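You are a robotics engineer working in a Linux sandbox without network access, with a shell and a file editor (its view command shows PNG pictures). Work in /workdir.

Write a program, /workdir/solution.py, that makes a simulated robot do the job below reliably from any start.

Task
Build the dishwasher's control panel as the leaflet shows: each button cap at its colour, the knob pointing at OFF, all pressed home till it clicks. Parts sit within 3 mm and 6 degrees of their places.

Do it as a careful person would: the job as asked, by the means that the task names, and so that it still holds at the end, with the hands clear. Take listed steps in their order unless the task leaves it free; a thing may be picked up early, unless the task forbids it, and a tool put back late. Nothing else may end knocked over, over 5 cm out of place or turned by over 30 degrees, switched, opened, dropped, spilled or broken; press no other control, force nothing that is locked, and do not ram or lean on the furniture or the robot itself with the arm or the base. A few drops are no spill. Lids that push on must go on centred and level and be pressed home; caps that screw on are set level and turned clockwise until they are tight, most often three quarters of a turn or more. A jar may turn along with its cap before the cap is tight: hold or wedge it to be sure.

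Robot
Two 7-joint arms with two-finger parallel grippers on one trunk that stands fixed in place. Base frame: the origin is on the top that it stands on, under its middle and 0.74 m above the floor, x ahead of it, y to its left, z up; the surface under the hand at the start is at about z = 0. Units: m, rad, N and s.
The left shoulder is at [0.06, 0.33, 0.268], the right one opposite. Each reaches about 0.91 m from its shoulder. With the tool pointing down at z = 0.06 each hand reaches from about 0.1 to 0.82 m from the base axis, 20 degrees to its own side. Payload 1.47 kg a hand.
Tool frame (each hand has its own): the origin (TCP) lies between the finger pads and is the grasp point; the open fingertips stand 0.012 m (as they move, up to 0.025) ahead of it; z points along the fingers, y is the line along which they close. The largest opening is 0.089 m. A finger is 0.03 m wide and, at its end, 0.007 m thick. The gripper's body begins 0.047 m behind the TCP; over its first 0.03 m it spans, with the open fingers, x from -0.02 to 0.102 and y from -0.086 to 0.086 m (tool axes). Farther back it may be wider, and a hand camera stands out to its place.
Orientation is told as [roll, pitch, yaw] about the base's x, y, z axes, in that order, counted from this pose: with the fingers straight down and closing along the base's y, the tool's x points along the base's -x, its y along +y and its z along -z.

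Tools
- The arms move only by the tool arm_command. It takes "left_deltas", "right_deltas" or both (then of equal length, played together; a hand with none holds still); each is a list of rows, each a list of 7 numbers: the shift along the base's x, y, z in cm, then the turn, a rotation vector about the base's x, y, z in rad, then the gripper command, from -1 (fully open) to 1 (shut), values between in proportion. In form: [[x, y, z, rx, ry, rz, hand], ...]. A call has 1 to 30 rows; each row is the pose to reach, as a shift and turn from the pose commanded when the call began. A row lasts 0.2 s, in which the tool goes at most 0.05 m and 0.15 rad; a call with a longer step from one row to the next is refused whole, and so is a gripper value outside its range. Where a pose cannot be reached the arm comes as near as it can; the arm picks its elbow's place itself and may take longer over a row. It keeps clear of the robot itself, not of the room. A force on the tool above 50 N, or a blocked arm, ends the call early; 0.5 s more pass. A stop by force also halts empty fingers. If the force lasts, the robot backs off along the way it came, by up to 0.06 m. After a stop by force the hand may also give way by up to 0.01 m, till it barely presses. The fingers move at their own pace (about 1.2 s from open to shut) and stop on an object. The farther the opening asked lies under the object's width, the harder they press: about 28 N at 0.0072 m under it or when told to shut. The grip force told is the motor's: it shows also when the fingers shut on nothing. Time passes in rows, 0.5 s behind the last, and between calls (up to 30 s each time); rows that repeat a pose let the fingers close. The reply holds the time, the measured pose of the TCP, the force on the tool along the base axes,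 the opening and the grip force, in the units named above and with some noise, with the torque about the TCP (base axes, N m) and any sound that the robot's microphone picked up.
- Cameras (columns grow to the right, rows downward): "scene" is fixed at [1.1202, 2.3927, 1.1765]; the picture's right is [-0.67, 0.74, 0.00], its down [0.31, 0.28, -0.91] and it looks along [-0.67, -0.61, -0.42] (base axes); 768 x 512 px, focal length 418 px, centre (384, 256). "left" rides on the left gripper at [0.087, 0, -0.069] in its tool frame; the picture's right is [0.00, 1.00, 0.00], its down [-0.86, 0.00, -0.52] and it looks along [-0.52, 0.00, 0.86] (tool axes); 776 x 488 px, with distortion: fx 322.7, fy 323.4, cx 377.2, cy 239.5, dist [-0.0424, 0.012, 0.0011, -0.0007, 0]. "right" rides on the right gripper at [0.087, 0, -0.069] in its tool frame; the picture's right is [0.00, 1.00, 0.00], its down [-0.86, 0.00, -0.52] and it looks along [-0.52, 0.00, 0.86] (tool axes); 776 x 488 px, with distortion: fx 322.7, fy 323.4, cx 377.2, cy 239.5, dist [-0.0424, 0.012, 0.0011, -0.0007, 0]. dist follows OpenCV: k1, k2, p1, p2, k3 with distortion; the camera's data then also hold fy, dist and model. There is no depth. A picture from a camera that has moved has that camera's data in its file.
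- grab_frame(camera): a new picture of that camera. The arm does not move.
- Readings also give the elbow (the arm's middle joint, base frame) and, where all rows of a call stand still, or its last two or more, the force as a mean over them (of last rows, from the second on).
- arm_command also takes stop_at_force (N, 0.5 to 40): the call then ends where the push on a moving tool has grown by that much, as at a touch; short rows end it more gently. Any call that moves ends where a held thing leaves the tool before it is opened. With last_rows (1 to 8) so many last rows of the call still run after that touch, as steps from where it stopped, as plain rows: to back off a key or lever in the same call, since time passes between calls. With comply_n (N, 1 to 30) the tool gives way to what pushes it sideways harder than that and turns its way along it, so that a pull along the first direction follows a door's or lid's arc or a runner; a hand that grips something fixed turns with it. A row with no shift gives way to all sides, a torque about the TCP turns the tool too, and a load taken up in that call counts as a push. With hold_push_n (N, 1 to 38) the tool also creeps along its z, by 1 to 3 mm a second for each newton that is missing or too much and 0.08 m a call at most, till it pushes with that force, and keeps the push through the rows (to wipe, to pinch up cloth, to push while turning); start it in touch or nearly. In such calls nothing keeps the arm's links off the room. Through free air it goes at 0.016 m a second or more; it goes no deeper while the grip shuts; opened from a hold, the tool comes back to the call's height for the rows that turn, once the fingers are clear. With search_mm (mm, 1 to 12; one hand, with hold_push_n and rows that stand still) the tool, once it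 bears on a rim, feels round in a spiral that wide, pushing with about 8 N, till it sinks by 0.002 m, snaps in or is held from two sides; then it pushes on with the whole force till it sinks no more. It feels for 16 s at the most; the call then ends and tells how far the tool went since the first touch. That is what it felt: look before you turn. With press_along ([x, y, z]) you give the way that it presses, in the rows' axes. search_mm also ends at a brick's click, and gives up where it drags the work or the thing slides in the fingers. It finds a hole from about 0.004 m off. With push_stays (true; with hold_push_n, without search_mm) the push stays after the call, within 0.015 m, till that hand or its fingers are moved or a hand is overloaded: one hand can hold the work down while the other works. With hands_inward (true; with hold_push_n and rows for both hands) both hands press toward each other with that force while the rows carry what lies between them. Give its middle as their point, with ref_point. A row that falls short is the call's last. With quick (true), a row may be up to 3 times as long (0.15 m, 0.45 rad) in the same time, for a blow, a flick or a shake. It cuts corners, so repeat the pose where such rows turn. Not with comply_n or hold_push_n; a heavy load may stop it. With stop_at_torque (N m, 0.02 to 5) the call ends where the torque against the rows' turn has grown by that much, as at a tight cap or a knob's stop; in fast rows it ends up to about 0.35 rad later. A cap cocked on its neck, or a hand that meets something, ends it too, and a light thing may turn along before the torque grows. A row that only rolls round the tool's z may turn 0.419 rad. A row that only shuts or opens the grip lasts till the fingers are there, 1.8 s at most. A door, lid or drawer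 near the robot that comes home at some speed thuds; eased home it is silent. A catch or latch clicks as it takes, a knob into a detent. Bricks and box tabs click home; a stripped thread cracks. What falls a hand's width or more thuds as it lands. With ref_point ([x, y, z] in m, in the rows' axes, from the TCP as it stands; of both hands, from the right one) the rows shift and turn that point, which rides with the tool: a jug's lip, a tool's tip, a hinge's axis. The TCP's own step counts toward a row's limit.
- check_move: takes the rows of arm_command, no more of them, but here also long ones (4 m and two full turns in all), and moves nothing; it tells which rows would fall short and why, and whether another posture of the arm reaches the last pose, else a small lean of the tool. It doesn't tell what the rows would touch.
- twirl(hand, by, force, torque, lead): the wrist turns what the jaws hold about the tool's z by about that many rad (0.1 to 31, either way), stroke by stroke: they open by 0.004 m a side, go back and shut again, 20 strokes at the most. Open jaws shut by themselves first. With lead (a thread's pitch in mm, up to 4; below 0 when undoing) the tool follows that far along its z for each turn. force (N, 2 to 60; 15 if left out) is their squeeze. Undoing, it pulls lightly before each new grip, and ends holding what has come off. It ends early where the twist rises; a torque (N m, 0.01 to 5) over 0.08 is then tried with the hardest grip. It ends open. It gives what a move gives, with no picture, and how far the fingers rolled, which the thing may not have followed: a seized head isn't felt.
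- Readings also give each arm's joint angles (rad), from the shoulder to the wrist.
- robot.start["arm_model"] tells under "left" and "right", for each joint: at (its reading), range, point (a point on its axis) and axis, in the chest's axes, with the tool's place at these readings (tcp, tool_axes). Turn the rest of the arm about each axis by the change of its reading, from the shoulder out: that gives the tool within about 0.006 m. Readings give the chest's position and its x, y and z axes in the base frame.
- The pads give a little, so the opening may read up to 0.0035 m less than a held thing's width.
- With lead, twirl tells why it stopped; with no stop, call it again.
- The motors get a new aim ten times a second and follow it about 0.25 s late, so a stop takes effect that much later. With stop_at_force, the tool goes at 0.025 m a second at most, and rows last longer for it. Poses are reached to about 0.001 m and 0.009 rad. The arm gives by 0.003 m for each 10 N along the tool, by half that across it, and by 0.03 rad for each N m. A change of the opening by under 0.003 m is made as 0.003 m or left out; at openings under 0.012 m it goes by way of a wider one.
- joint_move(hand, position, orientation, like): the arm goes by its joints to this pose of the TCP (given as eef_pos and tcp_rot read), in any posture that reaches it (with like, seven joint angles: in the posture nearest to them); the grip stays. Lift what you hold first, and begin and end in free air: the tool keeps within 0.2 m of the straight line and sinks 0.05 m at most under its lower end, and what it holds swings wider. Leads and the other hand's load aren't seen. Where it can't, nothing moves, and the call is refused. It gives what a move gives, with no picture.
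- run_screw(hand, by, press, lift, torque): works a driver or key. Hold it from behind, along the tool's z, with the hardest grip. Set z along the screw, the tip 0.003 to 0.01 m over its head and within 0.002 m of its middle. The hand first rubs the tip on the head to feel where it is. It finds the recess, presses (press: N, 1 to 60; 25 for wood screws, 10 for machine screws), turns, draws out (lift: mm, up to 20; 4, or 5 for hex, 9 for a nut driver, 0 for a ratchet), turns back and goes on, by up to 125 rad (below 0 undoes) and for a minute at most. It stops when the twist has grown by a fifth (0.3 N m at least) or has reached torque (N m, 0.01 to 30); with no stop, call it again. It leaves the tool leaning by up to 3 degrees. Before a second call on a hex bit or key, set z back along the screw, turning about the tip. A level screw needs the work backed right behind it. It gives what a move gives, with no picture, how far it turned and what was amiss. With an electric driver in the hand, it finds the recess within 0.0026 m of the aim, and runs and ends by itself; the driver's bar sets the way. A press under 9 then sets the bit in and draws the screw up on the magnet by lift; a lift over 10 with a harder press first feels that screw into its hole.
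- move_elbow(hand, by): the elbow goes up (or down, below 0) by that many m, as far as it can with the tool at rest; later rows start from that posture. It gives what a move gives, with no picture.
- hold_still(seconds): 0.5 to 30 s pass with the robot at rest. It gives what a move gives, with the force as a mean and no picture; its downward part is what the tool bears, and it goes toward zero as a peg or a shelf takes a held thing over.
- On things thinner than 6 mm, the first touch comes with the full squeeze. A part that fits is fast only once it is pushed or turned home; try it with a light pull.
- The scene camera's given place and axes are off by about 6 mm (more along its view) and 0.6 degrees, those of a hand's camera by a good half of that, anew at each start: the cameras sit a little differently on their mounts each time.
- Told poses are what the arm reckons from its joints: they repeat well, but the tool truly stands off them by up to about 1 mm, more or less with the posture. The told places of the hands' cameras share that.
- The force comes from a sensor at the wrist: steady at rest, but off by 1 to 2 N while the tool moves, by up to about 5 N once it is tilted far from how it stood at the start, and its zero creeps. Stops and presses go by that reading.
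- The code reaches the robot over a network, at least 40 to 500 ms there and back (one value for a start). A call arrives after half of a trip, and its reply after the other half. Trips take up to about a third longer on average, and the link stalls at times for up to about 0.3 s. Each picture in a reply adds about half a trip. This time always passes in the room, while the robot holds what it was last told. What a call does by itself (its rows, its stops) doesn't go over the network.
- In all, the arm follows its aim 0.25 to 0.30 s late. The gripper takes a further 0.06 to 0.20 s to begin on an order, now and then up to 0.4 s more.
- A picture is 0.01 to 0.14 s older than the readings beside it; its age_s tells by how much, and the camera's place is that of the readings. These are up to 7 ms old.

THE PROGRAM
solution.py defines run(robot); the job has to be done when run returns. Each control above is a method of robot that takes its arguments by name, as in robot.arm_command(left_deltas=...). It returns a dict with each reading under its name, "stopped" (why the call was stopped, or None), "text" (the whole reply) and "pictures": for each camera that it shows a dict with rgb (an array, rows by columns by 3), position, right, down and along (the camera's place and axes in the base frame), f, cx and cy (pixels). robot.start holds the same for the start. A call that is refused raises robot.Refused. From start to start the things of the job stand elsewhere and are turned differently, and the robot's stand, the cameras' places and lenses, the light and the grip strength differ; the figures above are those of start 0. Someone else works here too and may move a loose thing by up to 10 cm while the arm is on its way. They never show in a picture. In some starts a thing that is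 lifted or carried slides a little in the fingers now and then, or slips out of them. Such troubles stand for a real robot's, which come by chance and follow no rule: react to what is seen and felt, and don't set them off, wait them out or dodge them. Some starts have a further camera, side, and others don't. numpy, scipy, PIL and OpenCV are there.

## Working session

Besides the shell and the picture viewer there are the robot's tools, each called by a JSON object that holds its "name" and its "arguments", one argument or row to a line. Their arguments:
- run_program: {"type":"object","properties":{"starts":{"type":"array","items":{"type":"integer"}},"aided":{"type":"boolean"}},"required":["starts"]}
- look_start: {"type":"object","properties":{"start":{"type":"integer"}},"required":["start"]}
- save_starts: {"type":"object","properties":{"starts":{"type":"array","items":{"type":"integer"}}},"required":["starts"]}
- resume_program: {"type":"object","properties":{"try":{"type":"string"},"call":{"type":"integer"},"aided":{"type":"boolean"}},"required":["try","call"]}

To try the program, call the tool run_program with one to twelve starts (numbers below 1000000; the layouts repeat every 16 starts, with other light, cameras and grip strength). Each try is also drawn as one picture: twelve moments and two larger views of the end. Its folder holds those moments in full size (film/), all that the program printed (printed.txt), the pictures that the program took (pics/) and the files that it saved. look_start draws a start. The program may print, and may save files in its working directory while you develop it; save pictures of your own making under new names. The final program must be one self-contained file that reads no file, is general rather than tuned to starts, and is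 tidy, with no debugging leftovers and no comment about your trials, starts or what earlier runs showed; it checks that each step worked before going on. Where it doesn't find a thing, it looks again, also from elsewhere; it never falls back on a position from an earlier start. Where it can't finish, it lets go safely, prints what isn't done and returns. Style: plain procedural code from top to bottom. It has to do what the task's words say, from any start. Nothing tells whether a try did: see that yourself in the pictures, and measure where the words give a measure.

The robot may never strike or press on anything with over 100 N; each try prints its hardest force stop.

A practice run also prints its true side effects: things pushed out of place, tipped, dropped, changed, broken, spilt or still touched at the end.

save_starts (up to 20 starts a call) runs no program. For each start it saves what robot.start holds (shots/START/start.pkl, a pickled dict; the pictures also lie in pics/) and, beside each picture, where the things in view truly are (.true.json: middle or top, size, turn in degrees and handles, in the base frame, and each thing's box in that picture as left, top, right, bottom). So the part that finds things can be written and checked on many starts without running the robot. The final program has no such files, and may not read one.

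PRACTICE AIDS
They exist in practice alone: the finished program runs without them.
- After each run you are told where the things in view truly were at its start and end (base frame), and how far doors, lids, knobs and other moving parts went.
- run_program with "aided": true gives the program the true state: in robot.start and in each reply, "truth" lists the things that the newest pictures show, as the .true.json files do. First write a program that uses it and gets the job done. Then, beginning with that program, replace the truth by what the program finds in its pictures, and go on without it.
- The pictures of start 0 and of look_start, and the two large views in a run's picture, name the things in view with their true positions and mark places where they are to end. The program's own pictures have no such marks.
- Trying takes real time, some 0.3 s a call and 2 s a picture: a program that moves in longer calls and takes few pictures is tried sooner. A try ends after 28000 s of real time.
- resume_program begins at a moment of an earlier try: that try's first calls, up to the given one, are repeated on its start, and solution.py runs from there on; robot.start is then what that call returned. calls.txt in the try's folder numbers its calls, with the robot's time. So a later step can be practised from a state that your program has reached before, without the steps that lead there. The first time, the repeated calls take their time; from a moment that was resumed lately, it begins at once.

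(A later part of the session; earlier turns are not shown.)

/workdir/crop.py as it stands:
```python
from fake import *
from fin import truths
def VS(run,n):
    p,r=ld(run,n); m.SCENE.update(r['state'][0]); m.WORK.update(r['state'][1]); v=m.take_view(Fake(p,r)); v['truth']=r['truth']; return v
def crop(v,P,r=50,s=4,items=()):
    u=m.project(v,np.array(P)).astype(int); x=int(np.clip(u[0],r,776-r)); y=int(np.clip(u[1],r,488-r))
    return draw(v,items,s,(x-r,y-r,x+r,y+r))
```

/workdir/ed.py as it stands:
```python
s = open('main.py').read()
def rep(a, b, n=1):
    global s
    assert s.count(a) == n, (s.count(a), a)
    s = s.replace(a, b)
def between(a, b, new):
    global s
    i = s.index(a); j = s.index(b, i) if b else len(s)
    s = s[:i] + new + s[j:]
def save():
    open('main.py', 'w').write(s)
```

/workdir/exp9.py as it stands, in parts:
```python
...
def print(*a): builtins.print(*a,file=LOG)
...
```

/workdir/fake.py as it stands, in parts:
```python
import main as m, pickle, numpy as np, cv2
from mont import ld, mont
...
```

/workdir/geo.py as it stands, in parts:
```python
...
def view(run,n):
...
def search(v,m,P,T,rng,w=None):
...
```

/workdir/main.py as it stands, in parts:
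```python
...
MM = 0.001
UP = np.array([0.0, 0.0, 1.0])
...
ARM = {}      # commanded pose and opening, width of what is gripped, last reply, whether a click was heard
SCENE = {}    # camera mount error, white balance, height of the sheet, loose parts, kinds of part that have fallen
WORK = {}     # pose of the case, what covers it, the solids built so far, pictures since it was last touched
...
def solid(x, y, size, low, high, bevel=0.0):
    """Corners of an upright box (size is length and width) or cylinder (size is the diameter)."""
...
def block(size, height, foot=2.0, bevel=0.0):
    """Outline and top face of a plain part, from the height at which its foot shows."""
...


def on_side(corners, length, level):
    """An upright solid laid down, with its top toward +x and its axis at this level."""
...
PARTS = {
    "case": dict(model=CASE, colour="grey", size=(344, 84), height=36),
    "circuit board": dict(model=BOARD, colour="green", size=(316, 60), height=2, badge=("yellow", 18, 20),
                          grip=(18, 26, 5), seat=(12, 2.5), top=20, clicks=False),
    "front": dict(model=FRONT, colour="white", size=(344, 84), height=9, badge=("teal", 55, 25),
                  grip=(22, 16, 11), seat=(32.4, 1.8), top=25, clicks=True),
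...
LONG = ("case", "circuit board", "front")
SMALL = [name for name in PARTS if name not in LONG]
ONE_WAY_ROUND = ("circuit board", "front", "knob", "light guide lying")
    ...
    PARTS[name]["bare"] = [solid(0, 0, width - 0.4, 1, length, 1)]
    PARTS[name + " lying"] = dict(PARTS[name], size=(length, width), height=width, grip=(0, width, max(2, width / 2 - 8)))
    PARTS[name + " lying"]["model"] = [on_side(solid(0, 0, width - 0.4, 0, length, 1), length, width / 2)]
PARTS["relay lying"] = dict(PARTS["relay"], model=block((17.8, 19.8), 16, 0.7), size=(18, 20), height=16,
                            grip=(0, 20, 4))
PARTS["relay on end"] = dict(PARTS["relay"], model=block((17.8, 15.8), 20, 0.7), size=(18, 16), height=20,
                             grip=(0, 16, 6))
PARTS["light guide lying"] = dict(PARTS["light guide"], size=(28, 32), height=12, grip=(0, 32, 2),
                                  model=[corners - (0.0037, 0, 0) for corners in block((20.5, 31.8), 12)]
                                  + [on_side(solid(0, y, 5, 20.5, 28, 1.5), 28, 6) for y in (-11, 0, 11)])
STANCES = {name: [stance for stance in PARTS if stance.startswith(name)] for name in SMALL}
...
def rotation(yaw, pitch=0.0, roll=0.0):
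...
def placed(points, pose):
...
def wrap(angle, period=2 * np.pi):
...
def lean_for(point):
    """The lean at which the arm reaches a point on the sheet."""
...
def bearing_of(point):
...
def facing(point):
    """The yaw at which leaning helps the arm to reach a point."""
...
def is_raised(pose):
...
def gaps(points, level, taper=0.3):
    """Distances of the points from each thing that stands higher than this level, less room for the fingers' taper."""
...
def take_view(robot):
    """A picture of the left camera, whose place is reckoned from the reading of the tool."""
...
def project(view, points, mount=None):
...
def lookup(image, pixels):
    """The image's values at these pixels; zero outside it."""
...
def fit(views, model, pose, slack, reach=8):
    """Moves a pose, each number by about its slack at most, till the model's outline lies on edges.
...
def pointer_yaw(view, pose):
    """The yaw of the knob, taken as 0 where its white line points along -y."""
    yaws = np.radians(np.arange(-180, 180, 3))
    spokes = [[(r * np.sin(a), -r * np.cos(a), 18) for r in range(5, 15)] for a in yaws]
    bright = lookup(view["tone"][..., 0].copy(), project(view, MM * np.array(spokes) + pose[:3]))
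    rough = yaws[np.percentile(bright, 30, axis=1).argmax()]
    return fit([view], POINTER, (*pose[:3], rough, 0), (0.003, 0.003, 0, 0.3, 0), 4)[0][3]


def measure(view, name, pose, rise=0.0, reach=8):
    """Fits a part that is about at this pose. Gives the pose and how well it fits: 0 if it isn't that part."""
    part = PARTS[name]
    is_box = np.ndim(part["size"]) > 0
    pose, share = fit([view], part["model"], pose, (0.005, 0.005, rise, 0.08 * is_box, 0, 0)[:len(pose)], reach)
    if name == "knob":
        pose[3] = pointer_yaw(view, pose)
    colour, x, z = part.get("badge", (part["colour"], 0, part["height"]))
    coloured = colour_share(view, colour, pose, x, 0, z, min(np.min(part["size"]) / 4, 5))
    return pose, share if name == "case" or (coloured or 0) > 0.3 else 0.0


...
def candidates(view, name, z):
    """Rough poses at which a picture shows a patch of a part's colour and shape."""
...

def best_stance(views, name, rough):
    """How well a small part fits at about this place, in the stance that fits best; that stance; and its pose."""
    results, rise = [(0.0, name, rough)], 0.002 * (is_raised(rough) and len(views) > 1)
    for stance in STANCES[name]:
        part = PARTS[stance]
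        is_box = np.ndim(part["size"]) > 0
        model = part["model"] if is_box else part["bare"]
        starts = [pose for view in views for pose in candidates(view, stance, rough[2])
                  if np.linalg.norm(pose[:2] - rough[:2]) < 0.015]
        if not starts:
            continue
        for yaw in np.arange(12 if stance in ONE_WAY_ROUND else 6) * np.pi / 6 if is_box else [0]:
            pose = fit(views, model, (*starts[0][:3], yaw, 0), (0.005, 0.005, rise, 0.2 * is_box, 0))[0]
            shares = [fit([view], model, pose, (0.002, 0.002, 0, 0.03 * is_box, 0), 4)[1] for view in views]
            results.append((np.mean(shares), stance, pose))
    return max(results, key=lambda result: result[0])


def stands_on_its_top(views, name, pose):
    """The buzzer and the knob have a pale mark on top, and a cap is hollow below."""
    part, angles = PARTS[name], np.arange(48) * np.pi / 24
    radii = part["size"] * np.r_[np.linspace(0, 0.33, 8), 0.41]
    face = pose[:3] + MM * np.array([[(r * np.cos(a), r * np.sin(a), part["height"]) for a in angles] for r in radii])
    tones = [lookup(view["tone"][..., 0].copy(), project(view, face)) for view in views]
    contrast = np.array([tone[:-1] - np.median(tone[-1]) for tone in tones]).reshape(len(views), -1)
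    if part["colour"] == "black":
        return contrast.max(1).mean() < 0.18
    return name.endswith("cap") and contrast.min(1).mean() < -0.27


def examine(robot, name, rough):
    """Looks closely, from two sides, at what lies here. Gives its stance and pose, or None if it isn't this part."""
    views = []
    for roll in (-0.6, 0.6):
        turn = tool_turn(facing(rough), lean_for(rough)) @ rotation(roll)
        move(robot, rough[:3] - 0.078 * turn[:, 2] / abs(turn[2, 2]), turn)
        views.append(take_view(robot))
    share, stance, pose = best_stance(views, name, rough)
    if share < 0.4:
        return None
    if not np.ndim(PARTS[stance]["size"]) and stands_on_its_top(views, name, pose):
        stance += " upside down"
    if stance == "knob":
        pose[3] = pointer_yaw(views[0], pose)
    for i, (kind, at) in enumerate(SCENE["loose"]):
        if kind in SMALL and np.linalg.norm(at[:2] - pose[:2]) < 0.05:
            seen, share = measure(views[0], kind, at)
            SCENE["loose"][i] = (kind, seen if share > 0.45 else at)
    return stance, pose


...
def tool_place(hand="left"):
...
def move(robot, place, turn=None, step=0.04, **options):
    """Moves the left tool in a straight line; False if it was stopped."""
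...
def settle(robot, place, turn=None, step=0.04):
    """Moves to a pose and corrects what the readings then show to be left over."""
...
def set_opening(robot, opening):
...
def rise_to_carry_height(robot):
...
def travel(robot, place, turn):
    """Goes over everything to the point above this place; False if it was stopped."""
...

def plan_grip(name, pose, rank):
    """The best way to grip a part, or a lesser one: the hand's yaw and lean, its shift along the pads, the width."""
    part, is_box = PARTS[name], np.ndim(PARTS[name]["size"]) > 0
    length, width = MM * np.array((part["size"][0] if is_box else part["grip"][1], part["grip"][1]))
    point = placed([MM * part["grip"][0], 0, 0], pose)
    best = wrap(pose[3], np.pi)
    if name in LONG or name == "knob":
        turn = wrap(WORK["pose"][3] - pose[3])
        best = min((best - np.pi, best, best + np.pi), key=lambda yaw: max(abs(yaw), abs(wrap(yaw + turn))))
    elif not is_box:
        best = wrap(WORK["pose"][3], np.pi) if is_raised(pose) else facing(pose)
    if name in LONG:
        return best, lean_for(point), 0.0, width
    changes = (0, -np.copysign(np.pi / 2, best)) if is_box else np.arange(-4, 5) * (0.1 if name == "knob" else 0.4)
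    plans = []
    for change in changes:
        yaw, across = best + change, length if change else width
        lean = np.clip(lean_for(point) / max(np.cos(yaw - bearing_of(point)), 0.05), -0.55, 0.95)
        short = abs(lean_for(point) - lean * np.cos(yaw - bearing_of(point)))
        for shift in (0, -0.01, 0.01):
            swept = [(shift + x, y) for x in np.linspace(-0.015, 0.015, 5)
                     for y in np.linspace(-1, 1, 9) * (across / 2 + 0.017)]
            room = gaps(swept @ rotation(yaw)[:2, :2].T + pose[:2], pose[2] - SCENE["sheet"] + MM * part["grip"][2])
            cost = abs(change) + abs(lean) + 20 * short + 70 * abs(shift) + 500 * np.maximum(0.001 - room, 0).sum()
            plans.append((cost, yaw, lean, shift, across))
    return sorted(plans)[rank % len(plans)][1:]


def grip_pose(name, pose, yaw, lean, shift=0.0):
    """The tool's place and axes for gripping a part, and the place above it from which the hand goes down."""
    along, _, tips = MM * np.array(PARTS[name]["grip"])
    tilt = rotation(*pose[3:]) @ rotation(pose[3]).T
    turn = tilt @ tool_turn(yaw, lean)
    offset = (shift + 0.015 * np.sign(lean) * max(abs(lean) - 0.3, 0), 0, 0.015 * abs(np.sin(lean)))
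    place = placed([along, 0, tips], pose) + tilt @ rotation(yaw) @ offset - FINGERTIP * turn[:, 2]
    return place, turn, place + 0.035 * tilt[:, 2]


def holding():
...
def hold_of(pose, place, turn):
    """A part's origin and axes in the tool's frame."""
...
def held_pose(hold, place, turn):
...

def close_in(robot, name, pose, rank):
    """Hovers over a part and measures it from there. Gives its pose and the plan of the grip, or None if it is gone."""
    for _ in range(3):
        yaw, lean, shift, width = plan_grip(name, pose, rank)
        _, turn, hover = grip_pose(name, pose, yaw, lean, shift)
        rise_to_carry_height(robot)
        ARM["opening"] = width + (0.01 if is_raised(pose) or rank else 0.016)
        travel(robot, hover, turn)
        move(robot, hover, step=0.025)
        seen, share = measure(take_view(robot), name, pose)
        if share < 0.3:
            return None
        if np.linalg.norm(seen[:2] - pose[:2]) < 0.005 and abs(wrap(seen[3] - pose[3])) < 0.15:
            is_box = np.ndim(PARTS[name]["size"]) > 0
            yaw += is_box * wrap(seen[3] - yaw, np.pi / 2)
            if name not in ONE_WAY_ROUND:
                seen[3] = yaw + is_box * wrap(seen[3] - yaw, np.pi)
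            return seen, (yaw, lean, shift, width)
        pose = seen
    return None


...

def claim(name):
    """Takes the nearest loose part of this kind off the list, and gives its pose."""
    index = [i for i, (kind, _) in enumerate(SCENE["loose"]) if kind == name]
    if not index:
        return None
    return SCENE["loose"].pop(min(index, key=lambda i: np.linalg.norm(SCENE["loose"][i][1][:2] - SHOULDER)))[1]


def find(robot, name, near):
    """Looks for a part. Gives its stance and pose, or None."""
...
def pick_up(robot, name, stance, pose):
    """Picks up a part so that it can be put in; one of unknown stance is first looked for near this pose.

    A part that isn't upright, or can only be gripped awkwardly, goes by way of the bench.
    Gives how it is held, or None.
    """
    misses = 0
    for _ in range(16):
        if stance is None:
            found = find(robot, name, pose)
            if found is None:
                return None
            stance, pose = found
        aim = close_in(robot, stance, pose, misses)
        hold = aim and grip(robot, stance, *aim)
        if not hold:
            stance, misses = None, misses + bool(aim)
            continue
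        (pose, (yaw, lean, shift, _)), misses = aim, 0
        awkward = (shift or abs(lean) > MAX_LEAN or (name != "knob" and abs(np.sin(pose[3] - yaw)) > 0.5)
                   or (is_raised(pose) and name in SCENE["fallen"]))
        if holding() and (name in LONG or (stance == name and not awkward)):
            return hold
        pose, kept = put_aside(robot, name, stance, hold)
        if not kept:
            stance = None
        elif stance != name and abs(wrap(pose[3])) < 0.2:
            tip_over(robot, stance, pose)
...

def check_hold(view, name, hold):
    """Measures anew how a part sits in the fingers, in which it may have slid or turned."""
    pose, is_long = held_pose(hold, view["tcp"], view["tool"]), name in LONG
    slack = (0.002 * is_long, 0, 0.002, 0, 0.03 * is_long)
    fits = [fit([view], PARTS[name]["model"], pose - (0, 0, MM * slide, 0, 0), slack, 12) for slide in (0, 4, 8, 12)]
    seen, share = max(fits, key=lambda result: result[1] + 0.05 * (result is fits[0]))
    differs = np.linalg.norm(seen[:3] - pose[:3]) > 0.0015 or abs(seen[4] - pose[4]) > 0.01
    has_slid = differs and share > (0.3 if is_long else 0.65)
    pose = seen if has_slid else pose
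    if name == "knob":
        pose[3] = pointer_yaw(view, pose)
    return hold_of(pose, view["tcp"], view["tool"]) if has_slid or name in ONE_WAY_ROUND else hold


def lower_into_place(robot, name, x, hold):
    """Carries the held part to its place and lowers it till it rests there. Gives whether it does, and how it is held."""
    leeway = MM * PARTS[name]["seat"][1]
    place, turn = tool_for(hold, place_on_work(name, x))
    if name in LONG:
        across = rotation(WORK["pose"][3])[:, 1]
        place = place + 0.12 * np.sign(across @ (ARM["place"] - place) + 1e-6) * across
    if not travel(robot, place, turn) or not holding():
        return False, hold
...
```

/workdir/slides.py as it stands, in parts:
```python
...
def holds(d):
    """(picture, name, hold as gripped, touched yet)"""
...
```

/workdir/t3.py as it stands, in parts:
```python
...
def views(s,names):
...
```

```bash
cd /workdir && cat > ta.py <<'EOF'
from crop import *
from PIL import Image
K=m.PARTS['knob']['model']; KL=m.PARTS['knob lying']['model']
ims=[crop(VS('016_start0','v92'),[.586,.322,.02],110,2),crop(VS('016_start7','v78'),[.3436,.208,.02],110,2),
crop(VS('016_start1','v114'),[.596,.322,.025],110,2,[(KL,[.5956,.3222,.0097,0,0])]),crop(VS('016_start1','v115'),[.596,.322,.025],110,2,[(KL,[.5956,.3222,.0097,0,0])])]
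ims2=[crop(VS('016_start4','v19'),[.6266,.3457,.02],110,2),crop(VS('016_start1','v72'),[.617,.185,.04],110,2),crop(VS('016_start5','v11'),[.548,.258,.03],220,1),crop(VS('016_start4','v58'),[.597,.209,.03],110,2)]
Image.fromarray(np.vstack([np.hstack(ims),np.hstack(ims2)])).save('pics/m.png')
EOF
python3 ta.py; sed -n 533,543p runs/016_start4/log.txt | sed 's/^ *//' | cut -c1-150; sed -n 560,574p runs/016_start4/log.txt | sed 's/^ *//' | cut -c1-150
```

```text
> close_in [, relay lying, P(596.5 208.8 23.5 y144.7 p0.0), 0]
#302 t486 arm 1  (595.4 209.2 112.2) F [-0.1, -0.3, -0.5] o88.8  
#303 t487 arm 1  (596.7 208.6 112.4) F [0.4, 0.1, -0.4] o30.4  
#304 t488 arm 1  (596.9 209.3 87.1) F [0.3, -0.1, -0.4] o30.4  
#305 PIC v58 False
< measure [v58, relay lying, P(596.5 208.8 23.5 y144.7 p0.0)] = [P(597.1 209.0 23.5 y145.1 p0.0), 0.697] 
< close_in  = [P(597.1 209.0 23.5 y-34.9 p0.0), [-0.610, 0.000, 0, 0.020]] 
> grip [, relay lying, P(597.1 209.0 23.5 y-34.9 p0.0), [-0.610, 0.000, 0, 0.020]]
#306 t489 arm 1  (596.8 208.9 86.8) F [0.3, -0.1, -0.5] o30.4  
#307 t491 arm 8 5 (597.2 209.2 69.7) F [-0.2, -0.5, 0.6] o30.0  stopped in row 6 (left hand): the force on the tool changed 
< grip  = None 
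> close_in [, relay lying, P(596.7 209.2 23.7 y143.9 p0.0), 1]
#316 t510 arm 1  (595.0 208.9 112.2) F [0.4, -0.2, -0.4] o88.8  
#317 t512 arm 1  (604.6 203.2 112.1) F [0.3, 0.0, -0.7] o29.5  
#318 t513 arm 1  (604.6 203.7 87.1) F [0.5, -0.4, -0.2] o29.5  
#319 PIC v62 False
< measure [v62, relay lying, P(596.7 209.2 23.7 y143.9 p0.0)] = [P(597.0 208.6 23.7 y146.2 p0.0), 0.708] 
< close_in  = [P(597.0 208.6 23.7 y-33.8 p0.0), [-0.590, 0.000, 0.010, 0.020]] 
> grip [, relay lying, P(597.0 208.6 23.7 y-33.8 p0.0), [-0.590, 0.000, 0.010, 0.020]]
#320 t514 arm 1  (605.5 202.5 87.1) F [0.3, -0.4, -0.3] o29.5  
#321 t514 arm 1  (605.3 203.5 88.2) F [0.2, -0.3, -0.2] o29.5  
#322 t515 arm 1  (605.3 203.5 88.2) F [0.3, -0.2, -0.3] o29.5  
#323 t516 arm 1  (605.6 202.6 86.9) F [0.2, -0.2, -0.3] o29.5  
#324 t517 arm 1  (605.2 203.5 88.0) F [0.4, -0.4, -0.2] o29.5  
#325 t519 arm 8 5 (605.0 203.6 69.8) F [0.0, 0.3, 0.9] o29.5  stopped in row 6 (left hand): the force on the tool changed 
< grip  = None 
```

View /workdir/pics/m.png

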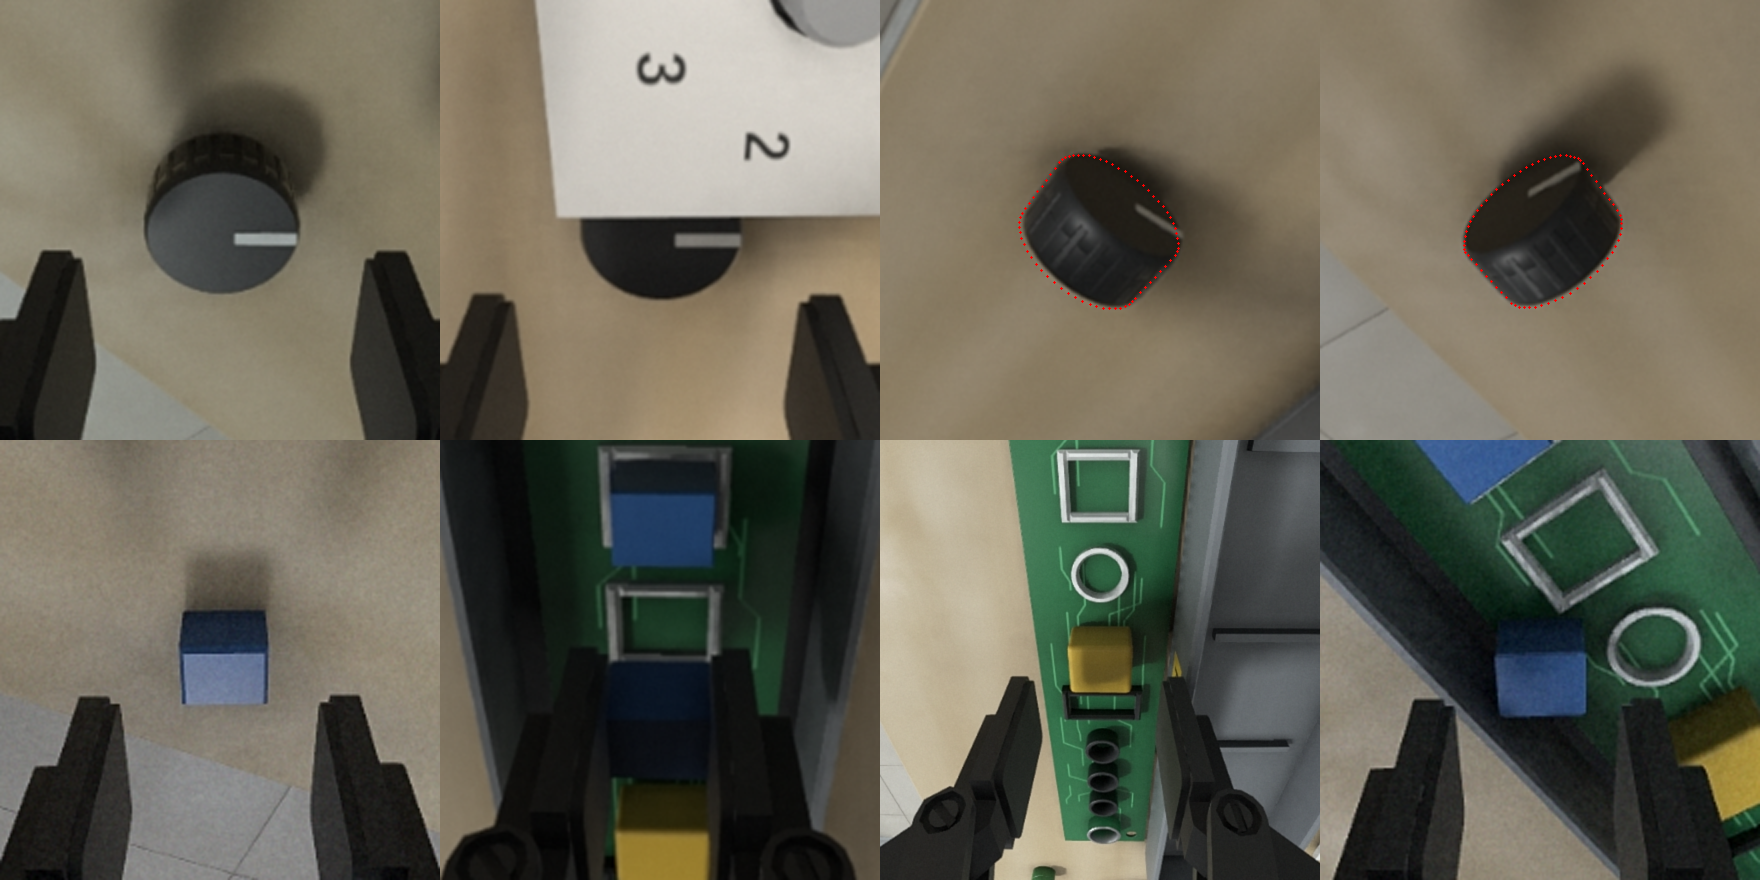

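```bash
cd /workdir && cp main.py main_v4.py && python3 - <<'EOF'
from ed import *
rep('''    spokes = [[(r * np.sin(a), -r * np.cos(a), 18) for r in range(5, 15)] for a in yaws]
    bright = lookup(view["tone"][..., 0].copy(), project(view, MM * np.array(spokes) + pose[:3]))
    rough = yaws[np.percentile(bright, 30, axis=1).argmax()]
''', '''    spokes = MM * np.array([[(side, -r, 18) for r in range(5, 15)] for side in (0, -4, 4)])
    tones = lookup(view["tone"][..., 0].copy(), project(view, np.array([spokes @ rotation(a).T for a in yaws]) + pose[:3]))
    rough = yaws[np.percentile(tones[:, 0] - tones[:, 1:].max(1), 30, axis=1).argmax()]
''')
rep('''    return pose, share if name == "case" or (coloured or 0) > 0.3 else 0.0''',
'''    despite_glare = name == "case" or (name not in LONG and share > 0.6)
    return pose, share if despite_glare or (coloured or 0) > 0.3 else 0.0''')
between('def best_stance(', 'def stands_on_its_top(', '''def best_stance(views, name, rough):
    """How well a small part fits at about this place, in the stance that fits best; that stance; and its pose."""
    results, rise = [], 0.002 * (is_raised(rough) and len(views) > 1)
    for stance in STANCES[name]:
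        part = PARTS[stance]
        is_box = np.ndim(part["size"]) > 0
        model = part["model"] if is_box else part["bare"]
        patches = [pose for pose in candidates(views[0], stance, rough[2]) if np.linalg.norm(pose[:2] - rough[:2]) < 0.015]
        turns = np.arange(12 if stance in ONE_WAY_ROUND else 6) * np.pi / 6 if is_box else [0]
        for start in [rough] + [(*patch[:3], yaw, 0) for patch in patches[:1] for yaw in turns]:
            pose = fit(views, model, start, (0.005, 0.005, rise, 0.2 * is_box, 0))[0]
            shares = [fit([view], model, pose, (0.002, 0.002, 0, 0.03 * is_box, 0), 4)[1] for view in views]
            results.append((np.mean(shares), stance, pose))
    return max(results, key=lambda result: result[0])


''')
rep('''    if share < 0.4:
        return None
    if not np.ndim''', '''    if share < 0.33:
        return None
    if not np.ndim''')
between('def plan_grip(', 'def grip_pose(', '''def grip_yaws(name, pose):
    """The yaws at which the hand can grip a part, the usual one first."""
    square, along_case = wrap(pose[3], np.pi), wrap(WORK["pose"][3], np.pi)
    if name in LONG or name == "knob":
        turn = wrap(WORK["pose"][3] - pose[3])
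        usual = min((square - np.pi, square, square + np.pi), key=lambda yaw: max(abs(yaw), abs(wrap(yaw + turn))))
        return [usual] + [usual + change for change in (-0.4, -0.2, 0.2, 0.4) if name == "knob"]
    if np.ndim(PARTS[name]["size"]):
        return [square, square - np.copysign(np.pi / 2, square), along_case, along_case - np.copysign(np.pi / 2, along_case)]
    return (along_case if is_raised(pose) else facing(pose)) + 0.4 * np.array([0, 1, -1, 2, -2, 3, -3, 4, -4])


def plan_grip(name, pose, rank):
    """The best way to grip a part, or a lesser one.

    Gives the hand's yaw and lean, its shift along the pads, the part's width between them and the play at each side.
    """
    part, yaws, plans = PARTS[name], grip_yaws(name, pose), []
    along, width, tips = MM * np.array(part["grip"])
    point = placed([along, 0, 0], pose)
    for yaw in yaws:
        askew = np.abs([np.sin(yaw - pose[3]), np.cos(yaw - pose[3])]) if np.ndim(part["size"]) else (0, 1)
        across = np.dot(askew, (MM * np.ravel(part["size"])[0], width))
        helps = np.cos(yaw - bearing_of(point))
        lean = np.clip(lean_for(point) / max(helps, 0.05), -0.55, 0.95)
        effort = abs(yaw - yaws[0]) + 8 * askew[0] * askew[1] + abs(lean) + 20 * abs(lean_for(point) - lean * helps)
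        for shift in (0,) if name in LONG else (0, -0.01, 0.01):
            options = []
            for play in (0.008, 0.005, 0.0025)[min(rank + is_raised(pose), 2):]:
                swept = [(shift + x, y) for x in np.linspace(-0.015, 0.015, 7)
                         for y in np.linspace(-1, 1, 11) * (across / 2 + play + 0.007)]
                room = gaps(swept @ rotation(yaw)[:2, :2].T + point[:2], point[2] + tips - SCENE["sheet"])
                cost = effort + 70 * abs(shift) - 50 * play + 500 * np.maximum(0.001 - room, 0).sum()
                options.append((cost, yaw, lean, shift, across, play))
            plans.append(min(options))
    return sorted(plans)[rank // 2 % len(plans)][1:]


''')
between('def close_in(', 'def claim(', '''def close_in(robot, name, pose, rank, just_found):
    """Hovers over a part and measures it from there. Gives its pose and the plan of the grip, or None if it is gone."""
    for _ in range(3):
        yaw, lean, shift, width, play = plan_grip(name, pose, rank)
        _, turn, hover = grip_pose(name, pose, yaw, lean, shift)
        rise_to_carry_height(robot)
        ARM.update(opening=width + 2 * play, width=width)
        travel(robot, hover, turn)
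        move(robot, hover, step=0.025)
        seen, share = measure(take_view(robot), name, pose)
        agrees = share > 0.3 and np.linalg.norm(seen[:2] - pose[:2]) < 0.005 and abs(wrap(seen[3] - pose[3])) < 0.15
        if agrees or just_found:
            seen, is_box = seen if agrees else pose.copy(), np.ndim(PARTS[name]["size"]) > 0
            yaw += is_box * wrap(seen[3] - pose[3])
            if name not in ONE_WAY_ROUND:
                seen[3] = yaw + is_box * wrap(seen[3] - yaw, np.pi)
            return seen, (yaw, lean, shift)
        if share <= 0.3:
            break
        pose = seen
    return None


def grip(robot, name, pose, plan):
    """Grips a part from the hover and lifts it. Gives how it is held, or None if the fingers didn't get it."""
    place, turn, hover = grip_pose(name, pose, *plan)
    settle(robot, hover, turn)
    move(robot, place, step=0.005, stop_at_force=5)
    if tool_place()[2] - place[2] > MM * max(PARTS[name]["top"] - PARTS[name]["grip"][2] - 7, 3):
        return None
    wide = ARM["opening"]
    set_opening(robot, 0)
    if not holding():
        set_opening(robot, wide)
        return None
    origin, axes = hold_of(pose, tool_place(), turn)
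    move(robot, ARM["place"] + 0.02 * UP, step=0.005)
    if holding():
        rise_to_carry_height(robot)
    return origin * (1, 0, 1), axes


''')
rep('''        if stance is None:
            found = find(robot, name, pose)
            if found is None:
                return None
            stance, pose = found
        aim = close_in(robot, stance, pose, misses)
''', '''        is_lost = stance is None
        if is_lost:
            found = find(robot, name, pose)
            if found is None:
                return None
            stance, pose = found
        aim = close_in(robot, stance, pose, misses, is_lost and (name in SMALL or name in SCENE["fallen"]))
''')
rep('(pose, (yaw, lean, shift, _)), misses = aim, 0', '(pose, (yaw, lean, shift)), misses = aim, 0')
rep('abs(np.sin(pose[3] - yaw)) > 0.5', 'abs(np.sin(pose[3] - yaw)) > 0.03')
rep('''    PARTS[name + " lying"] = dict(PARTS[name], size=(length, width), height=width, grip=(0, width, max(2, width / 2 - 8)))
    PARTS[name + " lying"]["model"] = [on_side(solid(0, 0, width - 0.4, 0, length, 1), length, width / 2)]
PARTS["relay lying"] = dict(PARTS["relay"], model=block((17.8, 19.8), 16, 0.7), size=(18, 20), height=16,
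                            grip=(0, 20, 4))
PARTS["relay on end"] = dict(PARTS["relay"], model=block((17.8, 15.8), 20, 0.7), size=(18, 16), height=20,
                             grip=(0, 16, 6))
PARTS["light guide lying"] = dict(PARTS["light guide"], size=(28, 32), height=12, grip=(0, 32, 2),
''', '''    PARTS[name + " lying"] = dict(model=[on_side(solid(0, 0, width - 0.4, 0, length, 1), length, width / 2)],
                                  colour=PARTS[name]["colour"], size=(length, width), height=width,
                                  grip=(0, width, max(2, width / 2 - 8)), top=width / 2 + 6)
PARTS["relay lying"] = dict(model=block((17.8, 19.8), 16, 0.7), colour="blue", size=(18, 20), height=16,
                            grip=(0, 20, 4), top=16)
PARTS["relay on end"] = dict(model=block((17.8, 15.8), 20, 0.7), colour="blue", size=(18, 16), height=20,
                             grip=(0, 16, 6), top=20)
PARTS["light guide lying"] = dict(colour="orange", size=(28, 32), height=12, grip=(0, 32, 2), top=12,
''')
rep('''PARTS[name]["top"] - PARTS[name]["grip"][2] - 7, 3)''', '''min(PARTS[name]["top"] - PARTS[name]["grip"][2] - 7, 9), 3)''')
between('def check_hold(', 'def lower_into_place(', '''def check_hold(view, name, hold):
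    """Measures anew how the board, the front or the knob sits in the fingers, in which it may have slid or turned."""
    pose = held_pose(hold, view["tcp"], view["tool"])
    if name == "knob":
        pose[3] = pointer_yaw(view, pose)
    elif name in LONG:
        fits = [fit([view], PARTS[name]["model"], pose - (0, 0, MM * slide, 0, 0), (0.002, 0, 0.002, 0, 0.03), 12)
                for slide in (0, 4, 8, 12)]
        seen, share = max(fits, key=lambda result: result[1] + 0.05 * (result is fits[0]))
        if share > 0.3 and (np.linalg.norm(seen[:3] - pose[:3]) > 0.0015 or abs(seen[4] - pose[4]) > 0.01):
            pose = seen
    return hold_of(pose, view["tcp"], view["tool"]) if name in ONE_WAY_ROUND else hold


''')
save()
EOF
awk 'length>122' main.py
cat > t26.py <<'EOF'
from crop import *
import main_v4 as o, re, glob
from slides import holds
for run,vn,name,p in (('016_start0','v92','knob',[.5864,.3215,.0092,-.74,0]),('016_start7','v78','knob',[.3436,.2085,.0088,0,0]),('016_start4','v19','relay',[.6266,.3457,.0095,1.984,0])):
    print(run,m.measure(VS(run,vn),name,np.array(p)))
for run,a,b,p in (('016_start1','v114','v115',[.5956,.3222,.0097,3.17,0]),('016_start9','v94','v95',[.5983,.3214,.0096,.07,0])):
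    print(m.best_stance([VS(run,a),VS(run,b)],'knob',np.array(p)))
D=[]
for d in sorted(glob.glob('runs/01[125]*')):
    for vn,name,hold,t in holds(d):
        if name=='knob':
            v=VS(d[5:],vn); o.SCENE.update(m.SCENE); p=m.held_pose(hold,v['tcp'],v['tool']); D.append(np.degrees(m.wrap(m.pointer_yaw(v,p)-o.pointer_yaw(v,p))))
print(len(D),np.abs(D).max())
# shares at places from which the part has been moved away, without the colour test
for d in sorted(glob.glob('runs/01[0-6]*')):
    for l in open(d+'/log.txt'):
        g=re.search(r'< measure \[(v\d+), ([a-z ]+), P\(([-\d.]+) ([-\d.]+) ([-\d.]+) y([-\d.]+).*\), 0.000\]',l)
        if g and g[2] not in m.LONG and not (d[-10:] in('016_start0','016_start6') and g[2]=='knob'):
            v=VS(d[5:],g[1]); p=np.array([float(g[3])/1e3,float(g[4])/1e3,float(g[5])/1e3,np.radians(float(g[6])),0])
            print(d[5:],g[1],g[2],'%.2f'%m.fit([v],m.PARTS[g[2]]['model'],p,(.005,.005,0,.08,0))[1],end='; ')
EOF
python3 t26.py; echo; sed -i 's/m.is_taken(p)/not m.is_free(p)/' t23.py; cat > t23.py <<'EOF'
from crop import *
v=VS('016_start5','v8'); L=list(m.SCENE['loose'])+[('circuit board',m.SCENE['homes']['circuit board'])]
for i,(n,p) in enumerate(L):
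    if n=='ring': continue
    m.SCENE['loose']=L[:i]+L[i+1:]
    print(n,np.array(m.plan_grip(n,p,0))*(1,1,1e3,1e3,1e3),np.array(m.plan_grip(n,p,2))*(1,1,1e3,1e3,1e3))
m.SCENE['loose']=[]
print(np.array(m.plan_grip('circuit board',np.array([.5307,.2582,.0087,0,0,0]),0))*(1,1,1e3,1e3,1e3))
v=VS('016_start4','v58')
for r in range(0,8,2): print(np.array(m.plan_grip('relay lying',np.array([.5965,.2088,.0235,2.525,0]),r))*(1,1,1e3,1e3,1e3))
EOF
python3 t23.py
```

```text
    tones = lookup(view["tone"][..., 0].copy(), project(view, np.array([spokes @ rotation(a).T for a in yaws]) + pose[:3]))
        patches = [pose for pose in candidates(views[0], stance, rough[2]) if np.linalg.norm(pose[:2] - rough[:2]) < 0.015]
        return [square, square - np.copysign(np.pi / 2, square), along_case, along_case - np.copysign(np.pi / 2, along_case)]
016_start0 (array([ 0.59,  0.32,  0.01, -0.75,  0.  ]), 0.0)
016_start7 (array([ 0.34,  0.21,  0.01, -0.01,  0.  ]), np.float64(0.3821138211382114))
016_start4 (array([0.63, 0.34, 0.01, 1.98, 0.  ]), np.float64(0.8255813953488372))
(np.float64(0.684931506849315), 'knob lying', array([0.6 , 0.32, 0.01, 3.16, 0.  ]))
(np.float64(0.7602739726027397), 'knob lying', array([0.6 , 0.32, 0.01, 0.02, 0.  ]))
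52 2.3496054404698747
010_start19 v14 relay 0.00; 011_start20 v11 relay 0.00; 011_start21 v11 relay 0.00; 011_start25 v38 relay 0.00; 011_start25 v66 red cap 0.00; 011_start27 v49 green cap 0.00; 011_start31 v20 buzzer 0.03; 012_start36 v40 red cap 0.00; 012_start39 v11 relay 0.01; 012_start41 v14 relay 0.00; 012_start47 v13 relay 0.02; 015_start25 v21 relay 0.00; 016_start0 v34 buzzer 0.00; 016_start1 v47 relay 0.79; 016_start1 v51 relay 0.67; 016_start4 v19 relay 0.81; 016_start4 v23 relay 0.81; 016_start4 v27 relay 0.84; 016_start4 v31 relay 0.81; 016_start4 v35 relay 0.78; 
front [-0.  0.  0. 16.  8.] [-0.   0.   0.  16.   2.5]
relay [ 0.01  0.29  0.   20.    8.  ] [-0.    0.29  0.   20.11  2.5 ]
relay [-0.01  0.15  0.   20.    8.  ] [-0.    0.15  0.   20.13  2.5 ]
light guide [ 0.01  0.32  0.   32.    8.  ] [-0.    0.32  0.   32.11  2.5 ]
buzzer [ 0.    0.17  0.   16.    8.  ] [-0.4   0.17  0.   16.    2.5 ]
stem [ 0.    0.18  0.   12.    8.  ] [-0.4   0.18  0.   12.    2.5 ]
stem [ 0.    0.31  0.   12.    8.  ] [-0.4  0.3  0.  12.   2.5]
stem [ 0.    0.43  0.   12.    8.  ] [-0.4   0.43  0.   12.    2.5 ]
dial shaft [ 0.  0.  0. 16.  8.] [-0.4  0.   0.  16.   2.5]
knob [-0.02 -0.04  0.   36.    8.  ] [-0.22 -0.04  0.   36.    2.5 ]
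red cap [ 0.   -0.12  0.   19.6   8.  ] [-0.4  -0.13  0.   19.6   2.5 ]
yellow cap [ 0.  -0.3  0.  19.6  8. ] [-0.4  -0.31  0.   19.6   2.5 ]
green cap [ 0.   0.   0.  19.6  8. ] [-0.4  0.   0.  19.6  2.5]
circuit board [-0.  0.  0. 26.  8.] [-0.   0.   0.  26.   2.5]
[ 0.   0.   0.  26.   2.5]
[-0.62  0.    0.   20.    5.  ]
[-0.62  0.   10.   20.    2.5 ]
[ -0.62   0.   -10.    20.     2.5 ]
[  0.95   0.   -10.    18.     2.5 ]
```

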